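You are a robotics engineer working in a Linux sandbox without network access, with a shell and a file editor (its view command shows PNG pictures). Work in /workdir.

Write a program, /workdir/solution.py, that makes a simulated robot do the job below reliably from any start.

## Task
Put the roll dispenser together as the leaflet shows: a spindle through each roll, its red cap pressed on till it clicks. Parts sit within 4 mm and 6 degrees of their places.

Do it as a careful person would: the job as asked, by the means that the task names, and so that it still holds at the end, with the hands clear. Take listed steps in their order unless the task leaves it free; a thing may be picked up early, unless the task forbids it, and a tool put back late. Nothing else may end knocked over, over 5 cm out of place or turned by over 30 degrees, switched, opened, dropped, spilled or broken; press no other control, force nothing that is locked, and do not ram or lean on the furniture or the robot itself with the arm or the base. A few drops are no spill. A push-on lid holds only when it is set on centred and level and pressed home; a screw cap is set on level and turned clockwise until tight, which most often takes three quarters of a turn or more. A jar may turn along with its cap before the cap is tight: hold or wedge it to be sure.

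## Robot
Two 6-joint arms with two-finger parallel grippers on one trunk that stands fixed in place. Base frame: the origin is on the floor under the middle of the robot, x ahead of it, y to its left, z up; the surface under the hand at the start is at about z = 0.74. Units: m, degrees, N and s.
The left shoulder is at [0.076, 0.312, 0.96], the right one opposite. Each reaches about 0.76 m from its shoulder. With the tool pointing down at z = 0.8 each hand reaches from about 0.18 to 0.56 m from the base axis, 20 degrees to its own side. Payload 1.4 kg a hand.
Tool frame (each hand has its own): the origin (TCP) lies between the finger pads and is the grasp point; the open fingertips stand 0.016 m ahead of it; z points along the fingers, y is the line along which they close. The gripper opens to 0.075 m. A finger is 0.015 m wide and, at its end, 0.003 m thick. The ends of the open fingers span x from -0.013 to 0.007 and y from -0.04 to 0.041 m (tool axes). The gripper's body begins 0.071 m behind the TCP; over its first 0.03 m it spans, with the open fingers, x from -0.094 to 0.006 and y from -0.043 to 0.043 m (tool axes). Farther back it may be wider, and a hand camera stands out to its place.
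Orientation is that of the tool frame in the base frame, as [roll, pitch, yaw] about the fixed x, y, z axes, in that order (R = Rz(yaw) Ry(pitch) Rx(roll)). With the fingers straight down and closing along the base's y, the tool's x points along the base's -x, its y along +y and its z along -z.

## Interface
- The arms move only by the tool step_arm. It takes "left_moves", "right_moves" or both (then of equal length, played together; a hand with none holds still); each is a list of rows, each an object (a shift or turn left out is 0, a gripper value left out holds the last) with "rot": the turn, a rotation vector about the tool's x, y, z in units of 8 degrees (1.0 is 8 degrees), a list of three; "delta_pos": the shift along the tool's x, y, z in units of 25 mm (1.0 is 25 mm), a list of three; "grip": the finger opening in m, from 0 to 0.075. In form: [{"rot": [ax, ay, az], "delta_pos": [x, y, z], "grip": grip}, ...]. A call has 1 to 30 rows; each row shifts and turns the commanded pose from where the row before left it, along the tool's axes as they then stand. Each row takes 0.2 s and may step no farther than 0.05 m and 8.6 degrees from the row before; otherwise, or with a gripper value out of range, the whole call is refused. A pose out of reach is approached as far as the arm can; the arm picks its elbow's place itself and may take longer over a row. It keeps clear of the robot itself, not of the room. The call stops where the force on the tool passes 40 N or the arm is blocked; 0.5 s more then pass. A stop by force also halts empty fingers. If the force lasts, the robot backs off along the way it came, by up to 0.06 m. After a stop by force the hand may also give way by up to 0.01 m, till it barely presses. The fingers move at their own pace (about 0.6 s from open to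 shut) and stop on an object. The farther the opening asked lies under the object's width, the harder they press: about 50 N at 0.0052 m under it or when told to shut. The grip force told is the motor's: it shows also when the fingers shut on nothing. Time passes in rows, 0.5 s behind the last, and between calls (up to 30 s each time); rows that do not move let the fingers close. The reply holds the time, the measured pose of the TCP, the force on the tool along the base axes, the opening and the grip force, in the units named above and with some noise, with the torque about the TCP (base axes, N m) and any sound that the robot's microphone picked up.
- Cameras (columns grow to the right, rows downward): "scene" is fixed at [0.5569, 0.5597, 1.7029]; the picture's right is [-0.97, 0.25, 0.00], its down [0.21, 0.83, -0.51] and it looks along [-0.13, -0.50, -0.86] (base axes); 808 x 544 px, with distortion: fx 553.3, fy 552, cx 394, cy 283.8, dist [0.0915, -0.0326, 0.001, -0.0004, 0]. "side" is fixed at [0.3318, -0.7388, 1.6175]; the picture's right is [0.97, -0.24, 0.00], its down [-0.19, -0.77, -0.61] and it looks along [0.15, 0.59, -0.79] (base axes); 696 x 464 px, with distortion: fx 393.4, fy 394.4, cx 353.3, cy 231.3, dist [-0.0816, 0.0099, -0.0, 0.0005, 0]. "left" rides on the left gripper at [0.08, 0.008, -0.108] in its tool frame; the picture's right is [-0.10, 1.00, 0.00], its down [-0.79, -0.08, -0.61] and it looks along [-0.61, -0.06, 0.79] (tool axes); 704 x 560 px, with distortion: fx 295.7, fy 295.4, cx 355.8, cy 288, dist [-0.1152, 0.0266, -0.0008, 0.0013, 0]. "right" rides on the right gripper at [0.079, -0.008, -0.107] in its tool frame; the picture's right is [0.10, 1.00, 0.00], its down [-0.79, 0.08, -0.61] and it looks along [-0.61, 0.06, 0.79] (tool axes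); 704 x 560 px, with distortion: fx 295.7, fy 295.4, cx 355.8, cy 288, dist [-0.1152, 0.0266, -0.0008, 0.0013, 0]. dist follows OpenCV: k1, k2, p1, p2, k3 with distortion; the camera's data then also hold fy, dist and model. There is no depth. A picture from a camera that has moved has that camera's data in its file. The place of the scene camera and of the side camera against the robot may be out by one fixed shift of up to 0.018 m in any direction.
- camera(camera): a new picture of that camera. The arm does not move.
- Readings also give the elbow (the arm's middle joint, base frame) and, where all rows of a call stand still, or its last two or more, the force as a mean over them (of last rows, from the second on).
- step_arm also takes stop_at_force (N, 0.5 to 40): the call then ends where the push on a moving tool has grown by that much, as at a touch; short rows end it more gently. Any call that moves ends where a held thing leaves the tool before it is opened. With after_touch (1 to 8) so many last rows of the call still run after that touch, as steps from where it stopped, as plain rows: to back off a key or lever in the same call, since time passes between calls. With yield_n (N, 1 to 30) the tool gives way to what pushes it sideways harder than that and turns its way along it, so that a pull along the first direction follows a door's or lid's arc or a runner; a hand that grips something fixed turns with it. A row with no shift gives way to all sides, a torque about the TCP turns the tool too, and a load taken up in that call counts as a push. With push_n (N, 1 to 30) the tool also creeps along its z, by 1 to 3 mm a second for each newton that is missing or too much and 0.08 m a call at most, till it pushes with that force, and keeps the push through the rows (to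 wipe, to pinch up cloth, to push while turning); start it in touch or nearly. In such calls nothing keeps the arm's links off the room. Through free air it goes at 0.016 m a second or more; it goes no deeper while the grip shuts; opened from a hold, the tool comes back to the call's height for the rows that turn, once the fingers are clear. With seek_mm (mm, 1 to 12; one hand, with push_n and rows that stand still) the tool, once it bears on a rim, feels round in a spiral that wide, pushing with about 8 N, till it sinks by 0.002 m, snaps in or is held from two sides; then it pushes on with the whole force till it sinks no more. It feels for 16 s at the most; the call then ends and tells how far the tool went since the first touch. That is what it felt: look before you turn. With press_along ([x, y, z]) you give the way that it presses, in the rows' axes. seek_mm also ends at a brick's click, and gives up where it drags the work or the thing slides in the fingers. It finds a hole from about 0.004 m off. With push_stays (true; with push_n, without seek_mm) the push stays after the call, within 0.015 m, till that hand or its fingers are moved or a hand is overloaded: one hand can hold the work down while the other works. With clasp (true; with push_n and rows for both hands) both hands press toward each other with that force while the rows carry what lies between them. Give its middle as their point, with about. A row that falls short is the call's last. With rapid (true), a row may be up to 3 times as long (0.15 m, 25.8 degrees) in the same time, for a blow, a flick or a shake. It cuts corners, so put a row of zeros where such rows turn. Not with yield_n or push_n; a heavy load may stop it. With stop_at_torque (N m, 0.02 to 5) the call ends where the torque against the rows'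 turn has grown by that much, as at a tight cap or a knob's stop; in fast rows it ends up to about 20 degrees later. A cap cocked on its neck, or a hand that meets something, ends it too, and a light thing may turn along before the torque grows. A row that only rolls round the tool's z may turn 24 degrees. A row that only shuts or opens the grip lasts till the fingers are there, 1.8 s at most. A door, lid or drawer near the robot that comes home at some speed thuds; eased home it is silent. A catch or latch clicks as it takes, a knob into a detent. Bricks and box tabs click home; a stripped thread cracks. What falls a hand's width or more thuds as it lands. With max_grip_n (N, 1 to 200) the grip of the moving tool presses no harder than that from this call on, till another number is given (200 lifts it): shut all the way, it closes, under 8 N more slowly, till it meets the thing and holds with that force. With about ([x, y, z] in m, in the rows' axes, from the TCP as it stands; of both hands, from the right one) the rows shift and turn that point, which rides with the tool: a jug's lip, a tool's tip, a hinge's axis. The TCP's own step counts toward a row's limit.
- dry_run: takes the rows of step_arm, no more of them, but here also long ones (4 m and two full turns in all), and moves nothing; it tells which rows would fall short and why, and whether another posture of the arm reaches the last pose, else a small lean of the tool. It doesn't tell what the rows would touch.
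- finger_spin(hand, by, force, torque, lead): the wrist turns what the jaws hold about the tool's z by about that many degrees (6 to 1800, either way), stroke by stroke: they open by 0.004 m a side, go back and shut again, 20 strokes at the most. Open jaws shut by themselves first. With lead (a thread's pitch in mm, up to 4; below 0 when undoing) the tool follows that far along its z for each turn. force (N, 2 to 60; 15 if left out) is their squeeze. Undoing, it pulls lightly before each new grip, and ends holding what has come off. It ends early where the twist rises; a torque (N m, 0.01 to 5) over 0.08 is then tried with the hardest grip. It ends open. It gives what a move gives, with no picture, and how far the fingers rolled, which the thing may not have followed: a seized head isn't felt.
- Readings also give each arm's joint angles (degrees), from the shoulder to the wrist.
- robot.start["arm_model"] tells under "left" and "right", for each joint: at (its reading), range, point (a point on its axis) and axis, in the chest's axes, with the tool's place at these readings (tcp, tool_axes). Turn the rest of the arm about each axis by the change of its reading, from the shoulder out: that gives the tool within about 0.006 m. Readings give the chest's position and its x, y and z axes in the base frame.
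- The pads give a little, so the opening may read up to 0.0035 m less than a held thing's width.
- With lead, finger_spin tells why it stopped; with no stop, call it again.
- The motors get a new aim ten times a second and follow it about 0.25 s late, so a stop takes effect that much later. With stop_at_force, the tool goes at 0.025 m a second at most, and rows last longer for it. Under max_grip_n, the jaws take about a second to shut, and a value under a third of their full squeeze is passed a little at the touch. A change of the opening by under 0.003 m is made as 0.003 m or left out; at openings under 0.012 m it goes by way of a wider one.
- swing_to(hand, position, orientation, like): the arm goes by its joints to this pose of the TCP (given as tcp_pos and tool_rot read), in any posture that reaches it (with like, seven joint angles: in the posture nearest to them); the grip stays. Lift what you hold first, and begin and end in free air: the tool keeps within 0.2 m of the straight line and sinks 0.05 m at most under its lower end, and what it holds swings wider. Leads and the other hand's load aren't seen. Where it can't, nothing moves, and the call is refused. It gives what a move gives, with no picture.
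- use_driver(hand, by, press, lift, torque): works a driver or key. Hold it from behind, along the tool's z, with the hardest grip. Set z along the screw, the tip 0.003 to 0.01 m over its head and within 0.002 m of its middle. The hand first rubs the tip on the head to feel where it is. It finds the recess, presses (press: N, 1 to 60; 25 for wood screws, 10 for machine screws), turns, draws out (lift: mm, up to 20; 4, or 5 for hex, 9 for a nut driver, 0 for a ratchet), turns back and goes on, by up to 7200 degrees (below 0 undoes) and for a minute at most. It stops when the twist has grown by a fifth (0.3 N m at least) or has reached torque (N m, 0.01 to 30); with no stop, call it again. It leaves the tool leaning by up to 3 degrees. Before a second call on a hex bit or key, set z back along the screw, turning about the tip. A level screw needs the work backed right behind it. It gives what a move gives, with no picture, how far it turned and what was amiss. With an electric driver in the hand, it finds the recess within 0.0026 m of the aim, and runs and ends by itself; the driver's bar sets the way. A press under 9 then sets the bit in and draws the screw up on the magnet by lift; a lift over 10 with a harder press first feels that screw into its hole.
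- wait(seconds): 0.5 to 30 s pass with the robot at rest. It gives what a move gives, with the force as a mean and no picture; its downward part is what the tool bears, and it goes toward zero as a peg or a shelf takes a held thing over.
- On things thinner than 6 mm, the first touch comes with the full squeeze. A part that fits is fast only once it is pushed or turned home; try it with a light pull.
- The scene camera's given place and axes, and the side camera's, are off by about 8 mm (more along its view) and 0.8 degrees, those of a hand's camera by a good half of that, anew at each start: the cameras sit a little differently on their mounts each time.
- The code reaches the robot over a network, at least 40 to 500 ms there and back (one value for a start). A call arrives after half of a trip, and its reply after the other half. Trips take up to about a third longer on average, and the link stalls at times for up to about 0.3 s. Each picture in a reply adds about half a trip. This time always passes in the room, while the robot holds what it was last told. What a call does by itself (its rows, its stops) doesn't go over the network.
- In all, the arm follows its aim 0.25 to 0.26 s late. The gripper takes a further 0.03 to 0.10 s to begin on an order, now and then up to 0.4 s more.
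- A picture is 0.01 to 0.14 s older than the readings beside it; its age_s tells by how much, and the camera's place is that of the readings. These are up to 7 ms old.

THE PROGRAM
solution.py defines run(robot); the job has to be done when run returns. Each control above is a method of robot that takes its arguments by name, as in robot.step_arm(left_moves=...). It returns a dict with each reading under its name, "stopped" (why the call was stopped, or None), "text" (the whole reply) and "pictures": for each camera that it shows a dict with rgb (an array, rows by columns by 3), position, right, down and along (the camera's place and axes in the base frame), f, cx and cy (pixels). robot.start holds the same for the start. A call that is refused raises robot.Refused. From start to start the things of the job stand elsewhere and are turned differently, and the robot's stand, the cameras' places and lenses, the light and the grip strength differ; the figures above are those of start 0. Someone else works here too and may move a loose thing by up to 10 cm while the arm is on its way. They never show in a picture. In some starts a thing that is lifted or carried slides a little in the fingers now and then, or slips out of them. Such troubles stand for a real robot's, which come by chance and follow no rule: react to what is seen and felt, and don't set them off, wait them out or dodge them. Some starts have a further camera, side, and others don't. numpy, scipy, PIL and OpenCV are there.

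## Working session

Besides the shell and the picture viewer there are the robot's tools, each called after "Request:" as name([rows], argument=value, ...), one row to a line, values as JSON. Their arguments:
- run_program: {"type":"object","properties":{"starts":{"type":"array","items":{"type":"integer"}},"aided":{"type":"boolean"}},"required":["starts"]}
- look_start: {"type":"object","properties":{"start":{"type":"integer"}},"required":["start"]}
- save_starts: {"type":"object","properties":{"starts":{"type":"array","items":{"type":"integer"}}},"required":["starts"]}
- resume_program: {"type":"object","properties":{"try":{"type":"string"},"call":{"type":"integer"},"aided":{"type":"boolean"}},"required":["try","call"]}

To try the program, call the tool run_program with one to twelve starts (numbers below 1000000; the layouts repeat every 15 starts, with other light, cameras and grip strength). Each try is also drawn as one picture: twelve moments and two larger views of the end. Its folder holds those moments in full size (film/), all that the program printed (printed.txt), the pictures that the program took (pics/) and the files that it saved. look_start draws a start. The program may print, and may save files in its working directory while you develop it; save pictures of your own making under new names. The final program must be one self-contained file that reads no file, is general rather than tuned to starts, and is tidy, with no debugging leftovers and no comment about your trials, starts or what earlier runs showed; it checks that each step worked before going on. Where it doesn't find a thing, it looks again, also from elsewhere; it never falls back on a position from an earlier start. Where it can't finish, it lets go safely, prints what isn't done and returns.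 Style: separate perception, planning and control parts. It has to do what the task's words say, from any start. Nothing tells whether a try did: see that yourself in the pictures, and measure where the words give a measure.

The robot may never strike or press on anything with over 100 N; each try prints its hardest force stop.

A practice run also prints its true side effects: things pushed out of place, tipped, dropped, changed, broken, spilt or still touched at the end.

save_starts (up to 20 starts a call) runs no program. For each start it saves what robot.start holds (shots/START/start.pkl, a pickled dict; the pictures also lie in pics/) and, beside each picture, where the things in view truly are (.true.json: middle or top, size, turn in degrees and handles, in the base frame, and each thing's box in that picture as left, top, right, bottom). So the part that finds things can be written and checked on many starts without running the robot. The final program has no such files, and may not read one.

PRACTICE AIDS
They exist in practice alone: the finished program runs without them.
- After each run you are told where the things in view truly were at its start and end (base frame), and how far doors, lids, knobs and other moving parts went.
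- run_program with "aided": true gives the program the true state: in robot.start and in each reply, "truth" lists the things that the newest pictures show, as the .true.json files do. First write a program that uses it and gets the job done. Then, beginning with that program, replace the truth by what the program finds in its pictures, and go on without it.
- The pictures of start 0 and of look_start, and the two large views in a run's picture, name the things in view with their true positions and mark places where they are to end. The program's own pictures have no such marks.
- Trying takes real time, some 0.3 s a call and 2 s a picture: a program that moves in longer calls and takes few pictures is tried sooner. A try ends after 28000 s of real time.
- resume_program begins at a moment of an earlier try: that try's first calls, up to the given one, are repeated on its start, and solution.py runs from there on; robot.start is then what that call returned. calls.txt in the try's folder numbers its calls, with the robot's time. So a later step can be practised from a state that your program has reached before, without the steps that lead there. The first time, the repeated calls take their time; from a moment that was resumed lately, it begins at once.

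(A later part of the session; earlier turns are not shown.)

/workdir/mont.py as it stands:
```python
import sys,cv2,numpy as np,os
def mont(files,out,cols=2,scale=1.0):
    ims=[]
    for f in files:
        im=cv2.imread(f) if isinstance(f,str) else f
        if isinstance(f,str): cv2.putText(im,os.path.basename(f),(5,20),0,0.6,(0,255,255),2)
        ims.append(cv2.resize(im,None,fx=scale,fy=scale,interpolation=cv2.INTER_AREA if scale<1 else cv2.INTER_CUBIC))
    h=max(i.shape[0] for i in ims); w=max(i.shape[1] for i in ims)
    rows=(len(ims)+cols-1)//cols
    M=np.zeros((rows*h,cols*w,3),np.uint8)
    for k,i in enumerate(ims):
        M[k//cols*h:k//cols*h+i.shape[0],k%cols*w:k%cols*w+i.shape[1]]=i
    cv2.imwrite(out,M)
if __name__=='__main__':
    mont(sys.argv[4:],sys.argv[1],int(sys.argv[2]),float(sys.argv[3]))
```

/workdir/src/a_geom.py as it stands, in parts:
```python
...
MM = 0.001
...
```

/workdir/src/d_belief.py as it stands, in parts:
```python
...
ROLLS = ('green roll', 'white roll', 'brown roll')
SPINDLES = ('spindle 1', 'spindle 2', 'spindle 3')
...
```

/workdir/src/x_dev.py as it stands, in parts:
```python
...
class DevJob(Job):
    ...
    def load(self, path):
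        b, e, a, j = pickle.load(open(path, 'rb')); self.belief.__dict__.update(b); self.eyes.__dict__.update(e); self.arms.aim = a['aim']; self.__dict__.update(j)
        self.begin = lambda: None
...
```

```bash
cd /workdir; for s in 61 64 67 68 69 73; do echo "== $s"; grep -n "TROUBLE" runs/018_start$s/trace.txt | cut -c1-260; grep -A11 "^END" runs/018_start$s/trace.txt | tr -s ' ' | tr '\n' ';' | cut -c1-620; echo; done
```

```text
== 61
43:TROUBLE Trouble('the green roll is no longer in the left hand') ['attempt', 'method', 'seat_roll', 'fetch', 'lift', 'line', 'play', 'play', 'check_loads']
217:TROUBLE Trouble('the spindle 1 cannot be brought there as it is held') ['attempt', 'method', 'fit_spindle', 'route_on_frame', 'route']
END 496 leaflet:(686,230,741/-94) frame:0,-1,0/0 rest:(343,-32,741/-58) green:0,-1,-1/0 white:0,-1,0/0 brown:-1,0,0/0 bar:-1,0,0/0 s1:0,-1,0/-180 s2:0,-1,0/180 s3:0,-1,0/0 c1:0,-1,-1/-1 c2:1,0,0/179 c3:1,-1,-1/-1; green roll [ 4.9 77.3 35.5]; white roll [ 0.3 17. 35.5]; brown roll [ 0.1 -43. 36. ]; bar [ -1.3 -89.1 24. ]; spindle 1 [ 5.2 76.4 36.5]; spindle 2 [ 4.7 15.9 36.2]; spindle 3 [ 3.7 -43.8 36. ]; cap 1 [-126.2 16.1 35. ]; cap 2 [-126.2 76.3 36.4]; cap 3 [-126.9 -43.1 34.9];

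== 64
205:TROUBLE Crowded('the left hand was kept short') ['attempt', 'method', 'adjust', 'take', 'approach', 'go', 'park', 'travel']
209:TROUBLE Crowded('the left hand was kept short') ['attempt', 'park', 'travel']
END 382 leaflet:(629,-286,741/-88) frame:-1,0,1/0 rest:1,-1,0/0 green:-1,1,0/0 white:-2,-1,0/0 brown:-2,0,0/0 bar:-2,0,0/0 s1:-1,1,1/0 s2:-1,1,0/0 s3:-2,1,3/0 c1:-3,1,-1/0 c2:-2,1,-2/0 c3:-2,0,-1/0; green roll [-1.2 75.3 35.2]; white roll [-0.4 15.4 35.8]; brown roll [ -0.6 -43.6 35.5]; bar [ -1.4 -89.8 24.2]; spindle 1 [ 2.7 -43.2 36.5]; spindle 2 [ 2.9 16.3 35.7]; spindle 3 [ 3.5 75.5 38.4]; cap 1 [-128.5 -44.1 34.2]; cap 2 [-127. 76.1 33.6]; cap 3 [-127.7 16.5 33.8];

== 67
368:TROUBLE Trouble('the caps cannot be brought to the frame') ['attempt', 'method', 'fit_cap', 'choose_part']
433:TROUBLE Trouble('the caps cannot be brought to the frame') ['attempt', 'method', 'fit_cap', 'choose_part']
END 516 leaflet:(725,-68,741/-79) frame:5,-4,0/-1 rest:2,-6,0/0 green:5,-5,0/-1 white:6,-5,0/0 brown:5,-4,1/0 bar:4,-4,0/0 s1:4,-4,1/-1 s2:5,-4,1/179 s3:5,-5,1/179 c1:6,-4,-2/-1 c2:7,-5,-2/-1 c3:5,-5,-2/-1; green roll [-0.1 77.3 35.8]; white roll [ 0.3 16.8 36.1]; brown roll [ 1.2 -43.2 36.2]; bar [ 0.1 -89.1 24.6]; spindle 1 [ 3.7 -44. 36.8]; spindle 2 [ 3.6 16. 36.2]; spindle 3 [ 3.8 75.9 36.5]; cap 1 [-126.7 16.2 33.7]; cap 2 [-126.3 76.8 33. ]; cap 3 [-126.4 -44.2 33.2];

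== 68
END 350 leaflet:(738,127,741/-80) frame:-3,-2,1/-1 rest:(432,-61,740/-122) green:-3,-4,0/-2 white:-3,-2,0/-1 brown:-4,-2,0/-1 bar:-4,-2,0/-1 s1:-3,-1,0/-1 s2:-3,-1,1/-1 s3:-4,-5,-1/180 c1:-1,-2,0/-1 c2:-1,-1,0/0 c3:0,-3,0/-2; green roll [-0.7 76. 35.4]; white roll [-1.1 16.6 35.7]; brown roll [ -1.7 -43.6 35.7]; bar [ 0.1 -90. 24.3]; spindle 1 [ 3.9 -43.4 35.7]; spindle 2 [ 3.1 17.1 36.5]; spindle 3 [ 4.9 74.5 34.6]; cap 1 [-127.5 16.4 35.4]; cap 2 [-126.8 -44.1 35.2]; cap 3 [-126.7 75.6 35. ];

== 69
END 351 leaflet:(714,50,740/-93) frame:10,-4,1/0 rest:8,-6,0/0 green:10,-5,0/0 white:10,-5,0/0 brown:9,-4,0/0 bar:8,-4,0/-1 s1:10,-6,1/0 s2:9,-5,1/0 s3:9,-5,0/0 c1:10,-5,0/0 c2:11,-5,0/0 c3:10,-5,-1/0; green roll [-1.4 76.2 35.2]; white roll [-1.8 16. 35.5]; brown roll [ -0.2 -43.2 35.7]; bar [ -0.6 -89.5 24.3]; spindle 1 [ 4.4 77. 36.4]; spindle 2 [ 5. 16.2 36.1]; spindle 3 [ 4.5 -43.3 35.5]; cap 1 [-126.6 16.3 35.7]; cap 2 [-127. -43.8 35.5]; cap 3 [-127.3 76.7 35.5];

== 73
END 340 leaflet:(718,132,741/-94) frame:-4,2,0/1 rest:-4,1,0/0 green:-4,3,0/0 white:-4,2,0/0 brown:-4,2,1/0 bar:-5,2,0/1 s1:-4,3,1/-179 s2:-5,3,-1/1 s3:-5,3,1/0 c1:-5,3,0/1 c2:-5,4,0/0 c3:-5,3,0/1; green roll [ 0.1 77.2 35.4]; white roll [-0.5 16.3 36.2]; brown roll [ -1.3 -43.2 36.2]; bar [ -0.8 -89.1 24.6]; spindle 1 [ 3.8 75.7 36.5]; spindle 2 [ 3.8 -44. 35.2]; spindle 3 [ 3.7 15.9 37. ]; cap 1 [-127.3 16.2 35.6]; cap 2 [-127.7 76.2 35.4]; cap 3 [-127.3 -43.5 35.5];
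```

View /workdir/runs/018_start61/film.png

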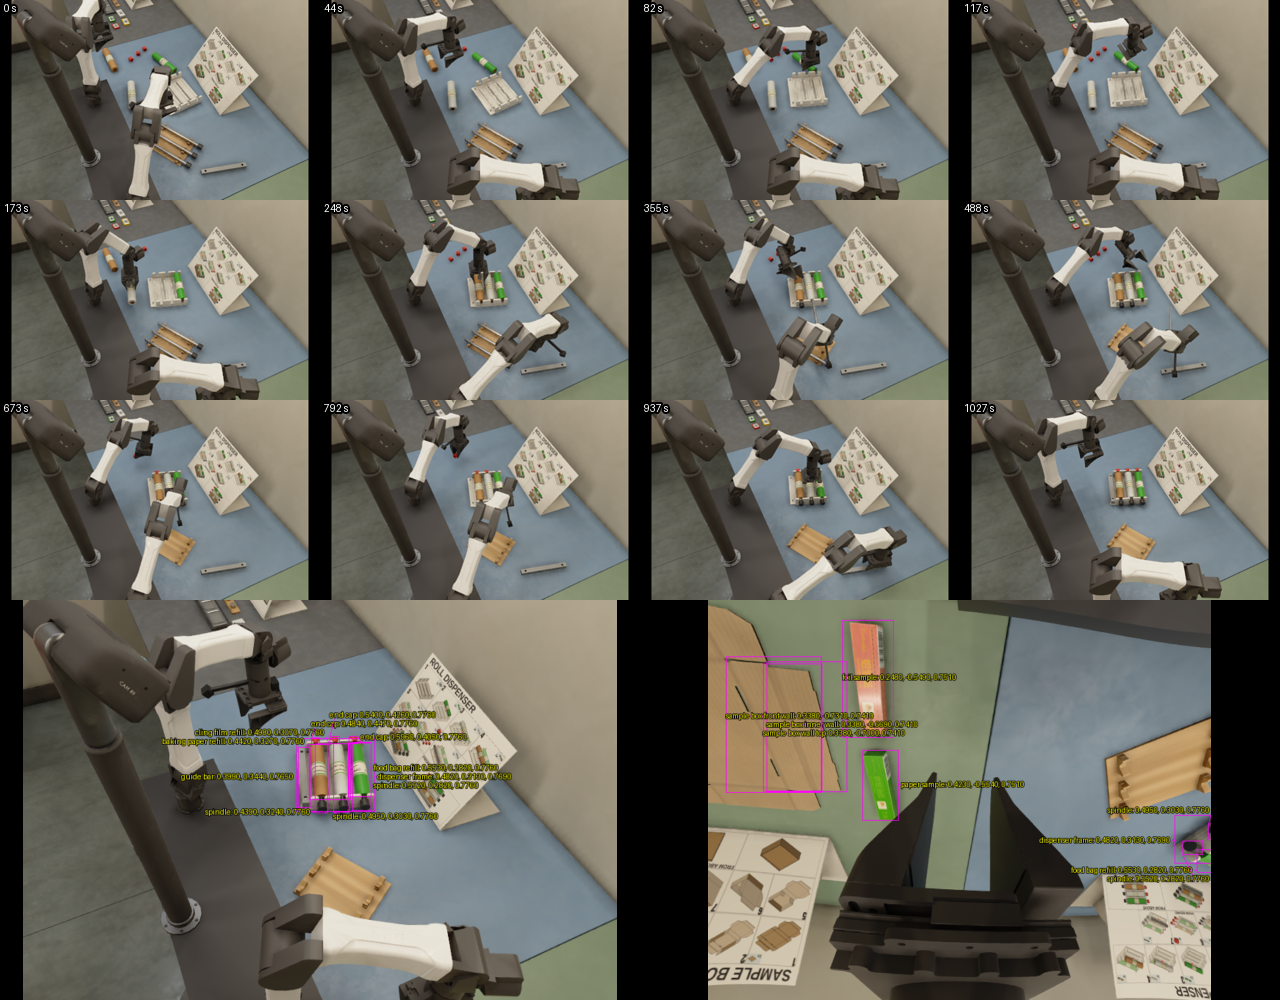

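```bash
cd /workdir; ls runs/018_start61 | grep -v "^pre\|^step" ; grep -n "====" runs/018_start61/trace.txt | tr '\n' ';' | cut -c1-1500; echo; grep -n "====" runs/018_start64/trace.txt | tr '\n' ';'; echo;  grep -n "====" runs/018_start67/trace.txt | tr '\n' ';'; cat > t51.py <<'E'
from dev import *
for d in sys.argv[1:]:
    d=glob.glob(f'runs/{d}')[0]; last=None
    for f in sorted(glob.glob(d+'/step*.pkl'),key=lambda s:int(s.split('step')[-1][:-4])):
        b=pickle.load(open(f,'rb'))[0]
        row=' '.join('%s %.1f'%(n[0]+n[-1],b['local'][n][0,3]/MM) for n in ROLLS+SPINDLES if b['parent'].get(n)=='frame')
        if row!=last: print(f.split('/')[-1],row)
        last=row
E
python3 t51.py 018_start61
```

```text
calls.txt
film
film.png
log.pkl
pics
printed.txt
solution.py
trace.txt
17:==== place_frame() after call 16 t44;18:==== place_frame() after call 16 t44;36:==== seat_roll(0,) after call 33 t82;49:==== look_for_fallen('green roll',) after call 45 t106;54:==== seat_roll(0,) after call 49 t117;73:==== seat_roll(1,) after call 67 t158;91:==== adjust('green roll', 0, 0.0) after call 84 t192;101:==== seat_roll(2,) after call 93 t207;119:==== fit_spindle() after call 110 t241;150:==== adjust('brown roll', 2, 0.0) after call 140 t305;161:==== fit_spindle() after call 150 t328;190:==== fit_spindle() after call 178 t389;231:==== fit_spindle() after call 217 t462;266:==== adjust('green roll', 0, 0.0) after call 252 t536;279:==== fit_cap() after call 264 t562;314:==== fit_cap() after call 293 t620;367:==== adjust('white roll', 1, 0.0) after call 340 t708;384:==== fit_cap() after call 356 t743;437:==== adjust('green roll', 0, 0.0) after call 403 t833;453:==== adjust('white roll', 1, 0.0) after call 418 t874;469:==== adjust('white roll', 1, 0.0) after call 433 t903;481:====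 fit_bar() after call 444 t928;527:==== inspect() after call 489 t1009;

17:==== place_frame() after call 16 t39;18:==== place_frame() after call 16 t39;32:==== place_frame() after call 29 t78;48:==== seat_roll(0,) after call 44 t101;68:==== seat_roll(1,) after call 63 t136;101:==== seat_roll(2,) after call 95 t202;121:==== fit_spindle() after call 114 t233;153:==== fit_spindle() after call 145 t288;203:==== adjust('white roll', 1, 0.0) after call 194 t359;213:==== adjust('white roll', 1, 0.0) after call 201 t376;224:==== fit_spindle() after call 211 t399;259:==== adjust('green roll', 0, 0.0) after call 245 t456;272:==== fit_cap() after call 257 t478;311:==== adjust('green roll', 0, 0.0) after call 289 t527;323:==== fit_cap() after call 300 t546;359:==== fit_cap() after call 328 t591;392:==== fit_bar() after call 355 t634;413:==== inspect() after call 375 t669;
17:==== place_frame() after call 16 t40;18:==== place_frame() after call 16 t40;34:==== place_frame() after call 31 t75;50:==== seat_roll(0,) after call 46 t100;67:==== seat_roll(1,) after call 62 t123;88:==== seat_roll(2,) after call 82 t157;105:==== fit_spindle() after call 98 t186;141:==== adjust('brown roll', 2, 0.0) after call 133 t234;152:==== fit_spindle() after call 143 t252;186:==== adjust('white roll', 1, 0.0) after call 176 t307;200:==== fit_spindle() after call 189 t328;232:==== adjust('green roll', 0, 0.0) after call 220 t374;243:==== fit_cap() after call 230 t396;284:==== fit_cap() after call 263 t443;318:==== fit_cap() after call 292 t482;375:==== fit_cap() after call 347 t579;439:==== fit_cap() after call 409 t686;493:==== fit_bar() after call 457 t761;545:==== inspect() after call 508 t835;step16.pkl 
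step67.pkl gl 1.1
step84.pkl gl 2.6 wl 2.2
step93.pkl gl 2.4 wl 2.5
step110.pkl gl 1.2 wl 0.9 bl 0.0
step140.pkl gl 1.4 wl 1.1 bl -5.2 s3 4.0
step150.pkl gl 1.1 wl 0.8 bl -1.2 s3 3.5
step178.pkl gl 2.0 wl 2.1 bl -0.9 s2 4.5 s3 4.1
step217.pkl gl 1.7 wl 1.0 bl -0.8 s2 4.3 s3 4.4
step252.pkl gl -2.6 wl 1.7 bl -0.4 s1 5.8 s2 5.2 s3 5.1
step264.pkl gl -1.1 wl 2.4 bl 0.3 s1 5.8 s2 5.2 s3 5.2
step293.pkl gl -1.2 wl 2.4 bl 0.2 s1 4.0 s2 3.9 s3 4.3
step340.pkl gl -1.2 wl 3.0 bl 0.2 s1 3.9 s2 3.7 s3 4.4
step356.pkl gl -1.3 wl 1.4 bl 0.3 s1 3.8 s2 4.2 s3 4.4
step403.pkl gl -14.6 wl 1.3 bl 0.3 s1 4.8 s2 5.3 s3 4.7
step418.pkl gl -6.2 wl -15.0 bl -11.3 s1 4.8 s2 5.3 s3 4.7
step433.pkl gl -7.2 wl -7.4 bl -12.1 s1 4.8 s2 5.3 s3 4.7
step444.pkl gl 5.7 wl 1.4 bl 1.3 s1 4.8 s2 5.3 s3 4.7
step489.pkl gl 4.8 wl 0.9 bl 0.9 s1 4.8 s2 5.3 s3 4.7
```

```bash
cd /workdir; sed -n '410,482p' runs/018_start61/trace.txt | cut -c1-230
```

```text
  382 t800 hold_knob>close_in>grip R n1 at[503 147 780] F[0 0 2] w26.8 lead[ 0  0 -1  0  0  0] push0   
  383 t803 press_cap>go>travel L n8 at[591 424 813] F[4 1 0] w26.8 lead[0 1 0 0 0 1] push0 on frame [-152.2   72.2   67.5] [57.3 -0.4 -0.7]  
  384 t804 fit_cap>press_cap>line L n3 at[597 423 786] F[-1  0  1] w26.8 lead[ 0  0  2 -1  0  0] push0 on frame [-152.8   78.    40.6] [57.3 -0.5 -0.4]  
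385 LOOK left by press_cap 1.4s frame:0,-1,1/0 green:1,-2,0/-1 white:0,-1,0/-1 s1:0,-2,1/179 c1:0,-1,-1/-1 c2:1,0,-1/175 c3:1,-1,0/-1
  386 t808 fit_cap>press_cap>line L n3 at[591 415 774] F[3 1 0] w26.8 lead[ 0  0  1  0 -1  1] push0 on frame [-146.1   74.8   30.7] [57.3 -0.1 -0.2]  
  387 t809 settle_load>settle>line L n1 at[594 415 778] F[-1 -1  0] w26.8 lead[ 0 -1  1  0  0  0] push0 on frame [-146.8   77.2   35.1] [57.3  0.2  0.3]  
  388 t810 settle_load>settle>line L n1 at[594 415 780] F[ 5  2 -1] w26.8 lead[ 0 -1  1  0  0  0] push0 on frame [-146.6   77.4   37.1] [57.3  0.2  0.3]  
  389 t812 settle_load>settle>line L n1 at[591 414 779] F[ 5  2 -1] w26.8 lead[0 0 1 0 0 0] push0 on frame [-144.3   74.9   35.5] [57.3  0.1  0.1]  
  390 t814 press_cap>push_on>line L n5 at[591 406 779] F[4 3 0] w26.8 lead[ 0 -1  2  0 -1  1] push0 on frame [-136.9   77.9   35.5] [57.3  0.1 -2. ]  
  391 t816 push_on>feel_for>line L n6 at[589 400 779] F[ 4  1 -1] w26.8 lead[0 0 1 0 0 0] push0 on frame [-131.2   77.2   35.8] [57.3 -0.2 -0.8]  
  392 t817 press_cap>push_on>exert L n2 at[587 396 780] F[-2  2 -2] w26.8 lead[ 0  0  1 -1  0  0] push4 on frame [-126.4   76.7   36.8] [57.3 -0.4  0.3]  
  392 t817 press_cap>push_on>exert R n2 at[503 149 781] F[-6 -8  0] w26.8 lead[ 0  1 -1  1  0  0] push4   
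  393 t819 press_cap>push_on>exert L n2 at[585 393 778] F[7 8 0] w26.8 lead[ 0  0  1 -1  1  0] push8 on frame [-123.1   76.1   35. ] [57.3 -0.6  0.8]  
  393 t819 press_cap>push_on>exert R n2 at[501 150 782] F[ -8 -12  -1] w26.8 lead[ 0  1 -1  1  0  0] push8   
  394 t820 press_cap>push_on>exert L n2 at[585 391 779] F[ 7 12  0] w26.8 lead[ 1  0  1 -1  1  0] push12 on frame [-121.3   76.6   35.7] [57.3 -0.9  0.9]  
  394 t820 press_cap>push_on>exert R n2 at[502 152 784] F[ -8 -15  -1] w26.8 lead[ 0  1 -1  1  0  0] push12   
  395 t822 press_cap>push_on>exert L n2 at[584 389 777] F[ 8 16  0] w26.8 lead[ 1  0  0 -1  1  0] push16 on frame [-119.    76.6   34. ] [57.3 -1.1  1.2]  
  395 t822 press_cap>push_on>exert R n2 at[501 152 785] F[-11 -21   0] w26.8 lead[-1  1 -1  1  0  0] push16   
  397 t825 press_cap>push_on>exert L n2 at[597 404 778] F[1 3 0] w26.8 lead[0 0 0 0 0 0] push0 on frame [-137.    83.6   34.3] [57.2  0.6 -3.8]  
  397 t825 press_cap>push_on>exert R n2 at[507 159 795] F[0 0 2] w26.4 lead[0 0 0 0 0 0] push0   
  398 t826 press_cap>push_on>exert L n1 at[597 404 778] F[1 3 0] w26.8 lead[0 0 0 0 0 0] push0 on frame [-136.9   83.6   34.3] [57.2  0.6 -3.8]  
  398 t826 press_cap>push_on>exert R n1 at[507 159 795] F[-1  0  2] w26.4 lead[0 0 0 0 0 0] push0   
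  399 t828 press_cap>let_go>grip L n1 at[597 400 778] F[6 5 1] w41.6 lead[ 0  0 -1  1  1  0] push0   
  400 t830 let_go>back_off>line L n5 at[566 391 838] F[ 4  2 -1] w41.6 lead[ 0 -1  2 -4  4  1] push0   
  401 t831 fit_cap>let_go>grip R n1 at[504 157 790] F[1 1 0] w41.6 lead[ 0  0 -1  0 -1  0] push0   
  402 t833 let_go>back_off>line R n5 at[480 114 829] F[-3 -1 -1] w41.6 lead[ 0 -1  0 -1 -1  0] push0   
403 LOOK left by confirm 3.4s green:-2,-3,0/1 c2:-2,-2,0/-180 c3:-2,-1,-1/1
==== adjust('green roll', 0, 0.0) after call 403 t833
  404 t842 go>park>travel R n18 at[ 279 -423  973] F[ 2 -1  1] w41.6 lead[-1 -3  3 -2  1  0] push0   
  405 t848 approach>go>travel L n24 at[540 277 863] F[ 5 -1  0] w52.8 lead[ 0  2  0 -4  6  2] push0   
406 LOOK left by approach 6.4s frame:-6,-14,0/1 rest:(343,-33,740/-58) green:-2,-3,0/1 brown:-4,-3,0/1
  407 t856 approach>go>travel L n1 at[553 289 850] F[-5  1 -1] w52.8 lead[0 0 0 0 0 1] push0   
408 LOOK left by approach 2.9s green:-2,-3,0/1 white:-3,-3,0/1 brown:-4,-4,0/1
  409 t861 take>close_in>line L n3 at[552 290 813] F[2 1 0] w52.8 lead[ 0  0 -1  0  0  1] push0   
  410 t863 take>close_in>line L n3 at[553 289 785] F[0 0 1] w52.8 lead[ 0  0 -1  0  0  1] push0   
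  411 t865 take>close_in>grip L n1 at[553 290 784] F[-2 -1  1] w43.6 lead[ 0  0 -1  0  0  1] push0   
  412 t867 method>adjust>line L n4 at[550 279 784] F[4 2 2] w43.6 lead[ 0  0  0  0 -1  1] push0 on frame [-93.9  77.2  37.3] [86.1 75.7 34.1]  
  413 t868 adjust>settle>line L n1 at[549 278 785] F[-2  3 -1] w43.6 lead[ 0  0 -1  1 -2  1] push0 on frame [-93.   76.8  38.6] [87.  75.3 34.8]  
  414 t869 adjust>settle>line L n1 at[549 278 786] F[-2  5  0] w43.6 lead[ 0  0 -1  1 -3  1] push0 on frame [-92.8  76.9  39. ] [87.2 75.7 35.5]  
  415 t870 adjust>settle>line L n1 at[549 278 786] F[0 4 0] w43.6 lead[ 0  0  0  1 -4  1] push0 on frame [-92.9  76.5  38.5] [87.  75.7 35.9]  
  416 t872 leave>let_go>grip L n1 at[544 267 782] F[1 1 0] w52.8 lead[ 0  0 -1  1 -1  0] push0   
  417 t874 let_go>back_off>line L n5 at[543 270 845] F[ 3  0 -1] w52.8 lead[ 0  1 -2  1  0  0] push0   
418 LOOK left by confirm 2.9s frame:-6,-14,1/1 green:-3,-2,-1/1 white:-3,-2,0/1 brown:-4,-3,0/1
==== adjust('white roll', 1, 0.0) after call 418 t874
  419 t883 approach>go>travel L n23 at[493 307 851] F[-3  0 -1] w52.8 lead[ 0  0 -1  1  0  1] push0   
420 LOOK left by approach 2.4s frame:-6,-13,0/1 green:-2,0,-1/1 white:-2,0,0/1 brown:-4,-1,0/1
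  421 t888 take>close_in>line L n3 at[499 311 816] F[-1 -1  0] w52.8 lead[0 0 0 0 0 1] push0   
  422 t889 close_in>settle>line L n1 at[496 310 812] F[0 0 0] w52.8 lead[ 0  0 -1  0  0  0] push0   
  423 t890 take>close_in>line L n3 at[498 311 785] F[-3  0  0] w52.8 lead[ 0  0  0 -1  0  0] push0   
  424 t892 close_in>settle>line L n1 at[497 309 782] F[3 1 0] w52.8 lead[0 0 0 0 0 0] push0   
  425 t893 close_in>settle>line L n1 at[497 309 784] F[ 0  0 -1] w52.8 lead[0 0 0 0 0 0] push0   
  426 t895 take>close_in>grip L n1 at[497 310 785] F[-2  1  0] w43.6 lead[0 0 0 0 0 0] push0   
  427 t897 method>adjust>line L n4 at[494 300 785] F[4 4 1] w43.6 lead[ 0  0  0  1 -1  0] push0 on frame [-95.3  17.6  37.2] [84.6 15.7 33.4]  
  428 t898 adjust>settle>line L n1 at[493 299 785] F[-2  5 -1] w43.6 lead[ 0  0 -1  1 -2  1] push0 on frame [-94.5  17.1  37.6] [85.5 15.1 33.2]  
  429 t899 adjust>settle>line L n1 at[493 299 785] F[-2  4 -2] w43.6 lead[ 0  0  0  1 -4  1] push0 on frame [-94.3  17.5  37.4] [85.6 15.6 33.6]  
  430 t900 adjust>settle>line L n1 at[494 298 785] F[-2  5 -1] w43.6 lead[ 0  0  0  1 -5  1] push0 on frame [-93.9  18.2  37.2] [86.1 16.6 33.8]  
  431 t901 leave>let_go>grip L n1 at[490 284 789] F[2 0 0] w52.8 lead[ 0  0  0  0 -1  1] push0   
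  432 t903 let_go>back_off>line L n5 at[491 288 852] F[-2 -1 -1] w52.8 lead[0 0 0 0 0 0] push0   
433 LOOK left by confirm 2.9s frame:-2,-2,1/1 green:2,11,-1/1 white:2,10,-1/1 brown:0,10,0/1
==== adjust('white roll', 1, 0.0) after call 433 t903
  434 t913 approach>go>travel L n23 at[497 314 850] F[ 4  0 -1] w52.8 lead[0 0 0 0 0 0] push0   
435 LOOK left by approach 2.3s frame:-2,-2,1/1 green:-2,-1,0/1 white:-2,-2,-1/1 brown:-4,-2,0/1
  436 t918 take>close_in>line L n3 at[493 301 816] F[0 0 1] w52.8 lead[ 0  0  0 -1  0  1] push0   
  437 t919 close_in>settle>line L n1 at[494 301 812] F[-3  0  0] w52.8 lead[0 0 0 0 0 0] push0   
  438 t920 take>close_in>line L n3 at[493 300 783] F[0 0 1] w52.8 lead[0 0 0 0 0 0] push0   
  439 t922 take>close_in>grip L n1 at[492 301 783] F[-2  0  1] w43.6 lead[0 0 0 0 0 0] push0   
  440 t924 method>adjust>line L n2 at[493 305 783] F[-2  0  0] w43.6 lead[0 0 0 0 0 0] push0 on frame [-89.   13.6  34.9] [91.  14.5 35. ]  
  441 t925 adjust>settle>line L n1 at[493 307 783] F[0 0 0] w43.6 lead[0 0 0 0 0 0] push0 on frame [-90.7  13.9  34.5] [89.3 14.5 35.3]  
  442 t926 leave>let_go>grip L n1 at[494 308 783] F[1 0 0] w52.8 lead[ 0  0 -1  0  0  0] push0   
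  443 t928 let_go>back_off>line L n5 at[494 309 845] F[ 1 -1 -1] w52.8 lead[ 0  0 -1  1  0  0] push0   
444 LOOK left by confirm 1.4s frame:-2,-1,1/1 green:-2,-1,0/1 white:-3,-2,-1/1 brown:-4,-2,0/1
==== fit_bar() after call 444 t928
  445 t934 approach>go>travel R n9 at[ 509 -258  827] F[-6 -1  0] w35.6 lead[ 0  1  0  0  0 -1] push0   
```

```bash
cd /workdir; sed -n '190,231p' runs/018_start61/trace.txt | cut -c1-200; echo; sed -n '196,216p' runs/018_start64/trace.txt | cut -c1-200
```

```text
==== fit_spindle() after call 178 t389
  179 t394 approach>go>travel R n11 at[ 406 -205  817] F[ 3  0 -1] w44.8 lead[0 0 0 0 0 0] push0   
180 LOOK right by approach 2.1s frame:0,1,0/0 rest:0,0,0/0 green:1,0,-1/0 white:0,-2,0/0 brown:1,1,0/0 bar:1,-1,0/0 s1:0,1,0/0 s2:1,2,0/180
  181 t399 take>close_in>line R n3 at[ 384 -195  789] F[ 2  0 -1] w44.8 lead[ 0  0 -1  1  0  0] push0   
  182 t400 take>close_in>line R n3 at[ 372 -183  768] F[0 0 2] w44.8 lead[0 0 0 0 0 0] push0   
  183 t401 close_in>settle>line R n1 at[ 371 -182  767] F[0 0 2] w44.8 lead[ 0  0  0 -1  0 -1] push0   
  184 t403 take>close_in>grip R n1 at[ 370 -183  765] F[-2  0  1] w26.8 lead[0 0 0 0 0 0] push0   
  185 t405 fetch>lift>line R n5 at[ 372 -183  822] F[ 0  0 -2] w26.8 lead[0 0 0 1 0 0] push0   
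  186 t408 watch_tip>go>travel L n9 at[578 331 904] F[-4 -2  0] w74.8 lead[0 0 0 1 0 0] push0   
  187 t412 line_up>go>travel R n11 at[423 -96 822] F[-2  0  0] w26.8 lead[ 0  0  0 -1  0  0] push0 on frame [128.1  71.1  74.2] [372.1  71.9  78.7]  
188 LOOK left by line_up 2.4s frame:0,0,0/0 rest:0,0,0/0 green:1,-1,-1/0 white:0,-1,0/0 brown:0,1,0/0 bar:1,-1,0/0 s1:4,2,-2/-177
  189 t416 settle_load>settle>line R n1 at[427 -94 827] F[ 0  0 -2] w26.8 lead[ 0  0  0  0  0 -1] push0 on frame [124.4  77.   79. ] [368.4  77.3  78.3]  
  190 t417 settle_load>settle>line R n1 at[425 -94 829] F[-1 -1 -1] w26.8 lead[0 0 0 0 0 0] push0 on frame [124.9  76.   80.1] [368.9  75.7  80.3]  
  191 t421 watch_tip>go>travel L n11 at[413 239 963] F[2 1 0] w74.8 lead[0 0 0 0 0 0] push0   
192 LOOK left by line_up 1.9s frame:0,1,0/0 green:1,0,-1/0 white:1,0,0/0 brown:0,1,0/0 s1:-3,-4,3/-175 s2:1,0,0/180 s3:0,0,1/0 c1:1,2,0/0
  193 t424 go>settle>line R n1 at[428 -87 824] F[-2 -3  0] w26.8 lead[0 0 0 0 0 0] push0 on frame [125.6  74.   79.1] [369.6  74.3  79.9]  
  194 t426 go>settle>line R n1 at[430 -86 825] F[-3 -1  0] w26.8 lead[ 0  0  0 -1  0  0] push0 on frame [123.8  75.7  80.3] [367.8  75.8  80.7]  
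  195 t427 go>settle>line R n1 at[430 -87 823] F[0 0 0] w26.8 lead[ 0  0  0 -1  0  0] push0 on frame [124.8  77.4  79.2] [368.8  76.9  79.6]  
196 LOOK left by line_up 1.7s frame:0,0,0/0 green:1,0,-1/0 white:1,0,0/0 brown:1,1,-1/0 s1:-5,-3,4/-174 s2:1,0,0/180 s3:0,0,1/0 c1:1,2,0/0
  197 t430 settle_load>settle>line R n1 at[429 -87 822] F[0 0 1] w26.8 lead[0 0 0 0 0 0] push0 on frame [124.6  74.1  78.7] [368.6  75.2  78.7]  
  198 t431 settle_load>settle>line R n1 at[429 -88 822] F[0 0 0] w26.8 lead[ 0  0 -1  0  0  0] push0 on frame [125.5  76.3  78.7] [369.5  75.9  78.6]  
  199 t433 enter>slide>line R n4 at[430 -89 790] F[-1  1  0] w26.8 lead[ 0  0 -1  0  0  0] push0 on frame [126.1  76.8  46.2] [370.1  76.4  46.7]  
  200 t434 settle_load>settle>line R n1 at[430 -88 787] F[ 0  0 -1] w26.8 lead[ 0  0  0 -1  0  0] push0 on frame [125.2  76.2  41.3] [369.1  76.2  43.9]  
  201 t436 settle_load>settle>line R n1 at[429 -88 787] F[ 1  0 -1] w26.8 lead[ 0  0  0 -1  0  0] push0 on frame [125.7  75.9  41.5] [369.6  75.6  43.2]  
  202 t437 settle_load>settle>line R n1 at[431 -87 788] F[ 3  2 -1] w26.8 lead[ 0  0  0 -1  0  0] push0 on frame [124.1  77.7  45. ] [368.1  77.2  44.9]  
  203 t439 enter>slide>line R n4 at[430 -78 785] F[-4 -6  2] w26.8 lead[ 0  0 -1 -2  1  0] push0 on frame [116.1  77.6  33.4] [359.9  73.6  40.8]  
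  204 t440 fit_spindle>draw_out>line R n4 at[427 -90 821] F[ 1  1 -2] w26.8 lead[0 0 0 0 0 0] push0 on frame [127.8  74.9  75. ] [371.8  74.4  77.2]  
TROUBLE Trouble('the spindle 1 cannot be brought there as it is held') ['attempt', 'method', 'fit_spindle', 'route_on_frame', 'route']
  205 t442 attempt>empty_hand>exert L n1 at[411 239 962] F[0 0 0] w74.8 lead[0 0 0 0 0 0] push0   
  206 t443 attempt>empty_hand>exert R n1 at[427 -90 821] F[ 0  0 -3] w26.8 lead[0 0 0 0 0 0] push0 on frame [127.7  75.   75.1] [371.7  74.5  77.3]  
  207 t445 lay_down>go>travel R n3 at[ 490 -170  809] F[-4  0  0] w26.8 lead[ 0  0 -1  0  1  0] push0   
208 LOOK right by lay_down 1.9s frame:0,0,0/0 rest:0,0,0/0 brown:1,1,0/0 bar:1,-1,0/0 s2:1,0,0/180 s3:0,0,0/0 c3:0,2,0/0
  209 t449 empty_hand>lay_down>line R n3 at[ 486 -169  770] F[0 0 0] w26.8 lead[ 0  1 -1  0  1  0] push0   
  210 t451 empty_hand>lay_down>line R n2 at[ 491 -166  758] F[-1  0  3] w26.8 lead[0 1 0 0 0 0] push0   
  211 t453 lay_down>let_go>grip R n1 at[ 491 -166  758] F[0 0 0] w43.6 lead[0 1 0 0 0 0] push0   
  212 t455 let_go>back_off>line R n5 at[ 476 -195  814] F[ 2  1 -2] w43.6 lead[0 0 0 0 0 0] push0   
213 LOOK right by lay_down 1.5s frame:-1,-1,0/0 rest:-1,-1,0/0 bar:-1,-3,0/0 s1:0,-3,-1/-175 s3:0,-2,1/0 c3:1,1,0/0
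  214 t459 attempt>park>travel L n8 at[268 419 968] F[-2  0 -1] w74.8 lead[ 0  1 -1  0  0  0] push0   
  215 t462 attempt>park>travel R n10 at[ 269 -420  970] F[ 1 -1  0] w43.6 lead[0 0 0 0 0 0] push0   
216 LOOK scene by take_stock 1.4s frame:-1,-1,0/0 rest:(343,-32,740/-58) green:0,-1,-1/0 white:0,-1,-1/0 brown:0,0,0/0 bar:-1,-3,0/0 s1:1,-3,-1/-175 s2:1,0,0/180 s3:0,-1,0/0 c1:1,1,0/0
217 LOOK side by take_stock 1.5s frame:0,-1,0/0 rest:(343,-32,740/-58) green:1,-2,0/0 white:0,-1,0/0 brown:0,0,0/0 bar:-1,-3,0/0 s1:0,-2,-1/-175 s2:1,-1,0/179 s3:0,-2,1/0 c1:2,1,0/0 c2:1,1,0/0 c3:1,0,
==== fit_spindle() after call 217 t462

  188 t352 <genexpr>>slide>line R n6 at[ 454 -326  786] F[ 4 -1 -3] w26.8 lead[0 0 0 1 1 0] push0 on frame [-91.5  15.4  39.4] [152.5  15.5  39.3]  
  189 t353 push_home>slide>line R n4 at[ 455 -308  786] F[ 1 -1 -1] w26.8 lead[0 0 0 0 2 0] push0 on frame [-109.7   15.5   40.4] [134.3  16.2  39.5]  
  190 t355 push_home>slide>line R n3 at[ 455 -297  783] F[ 1 -1 -1] w26.8 lead[0 0 0 0 2 0] push0 on frame [-120.6   16.    41.8] [123.4  15.4  37. ]  
  191 t356 push_home>slide>line R n3 at[ 456 -287  784] F[-2 -4  0] w26.8 lead[0 0 0 0 1 0] push0 on frame [-130.6   15.9   37.2] [113.4  15.7  37.1]  
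  192 t357 leave>let_go>grip R n1 at[ 456 -282  784] F[-2  0  0] w41.8 lead[0 0 0 0 1 0] push0   
  193 t359 let_go>back_off>line R n5 at[ 456 -278  847] F[ 0  1 -2] w41.8 lead[0 0 0 0 0 0] push0   
194 LOOK right by confirm 1.9s frame:-2,0,0/0 rest:0,-1,0/0 green:-1,1,-1/1 white:-2,1,0/0 brown:-2,0,0/1 bar:0,-2,0/0 s1:-2,0,1/0 s2:-2,0,0/0 s3:2,-3,-3/0
==== adjust('white roll', 1, 0.0) after call 194 t359
  195 t364 go>park>travel L n30 at[ 354 -253  926] F[ 1 -2  0] w75.0 lead[0 0 0 0 0 0] push0   
TROUBLE Crowded('the left hand was kept short') ['attempt', 'method', 'adjust', 'take', 'approach', 'go', 'park', 'travel']
  196 t365 attempt>empty_hand>exert L n1 at[ 354 -253  926] F[ 1 -3  0] w75.0 lead[0 0 0 0 0 0] push0   
  197 t366 attempt>empty_hand>exert R n1 at[ 458 -278  848] F[ 0  0 -1] w41.8 lead[0 0 0 0 0 0] push0   
  198 t369 attempt>park>travel L n27 at[ 353 -252  927] F[ 1 -4  0] w75.0 lead[0 0 0 0 0 0] push0   
TROUBLE Crowded('the left hand was kept short') ['attempt', 'park', 'travel']
  199 t376 attempt>park>travel R n25 at[ 272 -420  971] F[ 2 -1  0] w41.8 lead[0 0 1 0 1 1] push0   
200 LOOK scene by take_stock 1.8s frame:-1,0,1/0 rest:0,-1,0/0 green:-1,1,-1/0 white:-1,1,0/0 brown:-2,1,0/1 bar:0,-2,0/0 s1:-1,1,1/0 s2:-1,1,0/0 s3:2,-1,-2/0
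201 LOOK side by take_stock 1.7s frame:-1,0,1/0 rest:0,-1,0/0 green:-1,1,-1/0 white:-1,1,0/0 brown:-2,1,0/1 bar:0,-2,0/0 s1:-1,1,1/0 s2:-1,1,0/0 s3:2,-1,-2/0
==== adjust('white roll', 1, 0.0) after call 201 t376
  202 t386 go>park>travel L n25 at[271 422 974] F[ 0  0 -1] w75.0 lead[0 0 1 0 0 1] push0   
  203 t389 approach>go>travel R n11 at[ 462 -156  853] F[-4 -1 -1] w52.8 lead[ 0  0  1 -1  0  1] push0   
204 LOOK right by approach 1.8s frame:-1,0,1/0 green:-1,1,-1/0 white:-1,1,0/0 brown:-2,1,0/1
```

```bash
cd /workdir; sed -n '318,470p' runs/018_start67/trace.txt | grep -v "settle>\|back_off\|close_in>line\|lift>line" | cut -c1-170 | head -70
```

```text
==== fit_cap() after call 292 t482
  293 t488 hook>go>travel L n6 at[637 378 825] F[-5 -1  1] w74.6 lead[ 0 -1  3 -2  1  0] push0   
294 LOOK left by hook 0.4s c1:10,-4,-1/-1
  297 t493 shift>hook>grip L n1 at[633 375 823] F[4 1 0] w0.0 lead[ 0  0 -1  0  0  0] push0   
  298 t495 shift>hook>line L n7 at[655 381 766] F[-6 -1  0] w0.0 lead[ 0  1 -2  1 -1 -1] push0   
  300 t500 shift>hook>line L n15 at[583 361 759] F[ 4  2 -1] w0.0 lead[ 0  0 -1  0  0  0] push0   
  301 t500 shift>hook>line L n1 at[591 363 766] F[-4  0  1] w0.0 lead[ 0  1 -1  0  0  0] push0   
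303 LOOK scene by <genexpr> 1.8s frame:6,-4,0/-1 rest:3,-6,0/0 white:6,-4,0/0 brown:6,-4,0/0 bar:0,-6,0/0 s1:5,-3,1/-1 s2:6,-3,1/179 c1:9,-5,0/-178
  304 t507 look_at>go>travel L n6 at[644 382 900] F[-4  1  0] w74.5 lead[ 0  1 -1  0  0 -1] push0   
305 LOOK left by look_at 0.4s c1:10,-4,0/-1
  306 t511 hook>go>travel L n6 at[632 375 826] F[-6 -1  0] w74.5 lead[ 0  1 -1  0  0  0] push0   
307 LOOK left by hook 0.4s c1:10,-4,0/-1
  309 t514 shift>hook>grip L n1 at[633 375 822] F[-2 -2  0] w0.0 lead[ 0  1 -1  1  0  0] push0   
  310 t516 shift>hook>line L n7 at[653 380 763] F[ 0 -1  0] w0.0 lead[ 0  1 -2  0 -1  0] push0   
  312 t521 shift>hook>line L n15 at[585 362 761] F[ 2  2 -1] w0.0 lead[ 0  0  0 -1 -1  0] push0   
  313 t522 shift>hook>line L n1 at[591 363 765] F[-2 -1  1] w0.0 lead[ 0  1 -1  0 -1  0] push0   
315 LOOK scene by <genexpr> 1.8s frame:6,-4,0/-1 rest:3,-6,0/0 white:6,-4,0/0 brown:6,-4,0/0 bar:0,-6,0/0 s1:5,-3,1/-1 s2:6,-3,1/179 c1:9,-5,0/-177
  316 t528 look_at>go>travel L n6 at[645 381 898] F[-4  0 -1] w75.0 lead[ 0  1 -1  0  0 -1] push0   
317 LOOK left by look_at 0.4s c1:10,-5,0/-1
  318 t532 hook>go>travel L n6 at[632 375 826] F[-4  0  0] w75.0 lead[ 0  1 -1  0 -1  0] push0   
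319 LOOK left by hook 0.4s c1:10,-5,0/-1
  321 t535 shift>hook>grip L n1 at[633 373 821] F[-1  0  0] w0.0 lead[ 0  1 -2  1 -1  0] push0   
  322 t537 shift>hook>line L n7 at[653 380 763] F[-5 -1  1] w0.0 lead[ 0  1 -2  0  0 -1] push0   
  324 t542 shift>hook>line L n16 at[584 360 760] F[ 2  0 -1] w0.0 lead[ 0  0 -1  0  0  0] push0   
  325 t543 shift>hook>line L n1 at[592 362 767] F[-3 -1  1] w0.0 lead[ 0  1 -1  0  0  0] push0   
327 LOOK scene by <genexpr> 1.9s frame:6,-4,0/-1 rest:3,-6,0/0 white:6,-4,0/0 brown:6,-3,0/0 bar:1,-6,0/0 s1:5,-3,1/-1 s2:6,-3,1/179 c1:9,-5,0/-177
  328 t549 look_at>go>travel L n6 at[646 380 897] F[-4  0  0] w75.0 lead[ 0  0  0 -1  0 -1] push0   
329 LOOK left by look_at 0.4s c1:10,-5,0/-1
  330 t553 hook>go>travel L n6 at[632 374 825] F[-5 -1  0] w75.0 lead[ 0  1 -2  1  0  0] push0   
331 LOOK left by hook 0.3s c1:10,-5,0/-1
  335 t558 shift>hook>grip L n1 at[634 375 825] F[ 0  0 -1] w0.0 lead[ 0  0  1 -1  0  0] push0   
  336 t560 shift>hook>line L n7 at[655 380 764] F[-5 -1  1] w0.0 lead[ 0  0  1 -1  0 -1] push0   
  338 t565 shift>hook>line L n16 at[579 359 760] F[ 3  1 -1] w0.0 lead[ 0  0  0 -1  0  0] push0   
  339 t566 shift>hook>line L n1 at[592 363 767] F[-3 -2  0] w0.0 lead[0 0 0 0 0 0] push0   
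341 LOOK scene by <genexpr> 1.8s frame:6,-4,0/-1 rest:3,-6,0/0 white:6,-4,0/0 brown:6,-3,0/0 bar:1,-6,0/0 s1:5,-3,1/-1 s2:6,-3,1/179 c1:9,-5,0/-177
TROUBLE Trouble('the caps cannot be brought to the frame') ['attempt', 'method', 'fit_cap', 'choose_part']
  342 t570 attempt>empty_hand>exert L n1 at[571 355 826] F[ 2  1 -1] w0.0 lead[0 0 0 0 0 0] push0   
  343 t571 attempt>empty_hand>exert R n1 at[535 -35 838] F[0 0 0] w41.7 lead[ 0 -1  2 -1  0  0] push0   
  344 t575 attempt>park>travel L n16 at[272 418 971] F[3 0 1] w0.0 lead[ 1 -1  1 -1  0 -1] push0   
  345 t579 attempt>park>travel R n14 at[ 273 -416  973] F[1 0 0] w41.7 lead[-1  0  1 -1  0  1] push0   
346 LOOK scene by take_stock 1.6s frame:6,-4,0/-1 rest:3,-6,0/0 green:6,-4,0/-1 white:6,-4,0/0 brown:6,-3,0/0 bar:1,-6,0/0 s1:5,-3,1/-1 s2:6,-3,1/179 s3:6,-5,1/179 c1:10,
347 LOOK side by take_stock 1.5s frame:6,-4,0/-1 rest:3,-6,0/0 green:6,-4,0/-1 white:6,-4,0/0 brown:6,-4,0/0 bar:1,-6,0/0 s1:5,-3,1/-1 s2:6,-3,1/179 s3:6,-4,1/179 c1:9,-4
==== fit_cap() after call 347 t579
  348 t585 look_at>go>travel L n10 at[616 527 892] F[-4 -3  0] w75.0 lead[ 0  0  1 -2 -1 -1] push0   
349 LOOK left by look_at 1.9s frame:6,-4,0/-1 green:6,-4,0/-1 c1:10,-5,0/0
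  350 t594 hook>go>travel L n20 at[637 374 823] F[-4 -2  0] w75.0 lead[ 0  0 -1  2  0  1] push0   
351 LOOK left by hook 0.4s c1:10,-5,0/0
  352 t597 hook>go>travel L n4 at[594 509 822] F[-4 -3  0] w75.0 lead[ 0  0 -1  0 -1 -1] push0   
353 LOOK left by hook 0.4s c1:10,-5,0/-1
  354 t600 hook>go>travel L n4 at[630 374 820] F[4 0 0] w75.0 lead[ 0  0  0 -1  0  0] push0   
355 LOOK left by hook 0.4s c1:9,-5,0/-1
  358 t604 shift>hook>grip L n1 at[634 375 826] F[-2  0  0] w0.0 lead[ 0 -1  1 -1  0  0] push0   
  359 t606 shift>hook>line L n7 at[653 380 764] F[-4 -1  1] w0.0 lead[0 0 0 0 0 0] push0   
  362 t611 shift>hook>line L n15 at[582 360 762] F[ 3  1 -2] w0.0 lead[ 0  0  0 -1  0  0] push0   
  363 t612 shift>hook>line L n1 at[591 363 766] F[-2 -1  0] w0.0 lead[ 0  0  0 -1  0  0] push0   
365 LOOK scene by <genexpr> 2.1s frame:6,-4,0/-1 rest:3,-6,0/0 green:6,-4,0/-1 white:6,-4,0/0 brown:6,-4,0/0 bar:1,-6,0/0 s1:5,-3,1/-1 s2:6,-3,1/179 s3:6,-4,0/179 c1:10,-
  366 t618 look_at>go>travel L n4 at[599 418 814] F[1 1 0] w75.0 lead[ 0  0  0 -1  0 -1] push0   
367 LOOK left by look_at 0.4s c1:10,-5,0/-1
  368 t621 hook>go>travel L n4 at[632 374 823] F[2 1 0] w75.0 lead[ 0  0  0 -1 -1  0] push0   
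369 LOOK left by hook 0.4s c1:9,-4,0/-1
  372 t626 shift>hook>grip L n1 at[634 375 826] F[-1 -1 -1] w0.0 lead[ 0 -1  1 -1  0  0] push0   
  373 t628 shift>hook>line L n7 at[651 380 764] F[-5 -2  1] w0.0 lead[ 0  0  0 -1  0  0] push0   
  376 t633 shift>hook>line L n15 at[579 361 761] F[ 2  2 -1] w0.0 lead[ 0  0  0 -1  0  0] push0   
  377 t634 shift>hook>line L n1 at[591 363 765] F[-3 -1  1] w0.0 lead[ 0  0  0 -1  0  0] push0   
379 LOOK scene by <genexpr> 2.1s frame:6,-4,0/-1 rest:3,-6,0/0 green:6,-3,0/-1 white:6,-4,0/0 brown:6,-4,0/0 bar:1,-6,0/0 s1:5,-3,1/-1 s2:6,-3,1/179 s3:6,-4,1/179 c1:10,-
  380 t640 look_at>go>travel L n4 at[599 418 811] F[-4  0  1] w75.0 lead[ 0  0  0  0  0 -1] push0   
381 LOOK left by look_at 0.4s c1:10,-5,0/-1
  382 t644 hook>go>travel L n4 at[630 374 822] F[-5 -1  0] w75.0 lead[ 0  0 -1  0 -1  0] push0   
383 LOOK left by hook 0.4s c1:10,-5,0/-1
  387 t649 shift>hook>grip L n1 at[632 374 822] F[-2  0  0] w0.0 lead[ 0  0  0 -1  0  0] push0   
```

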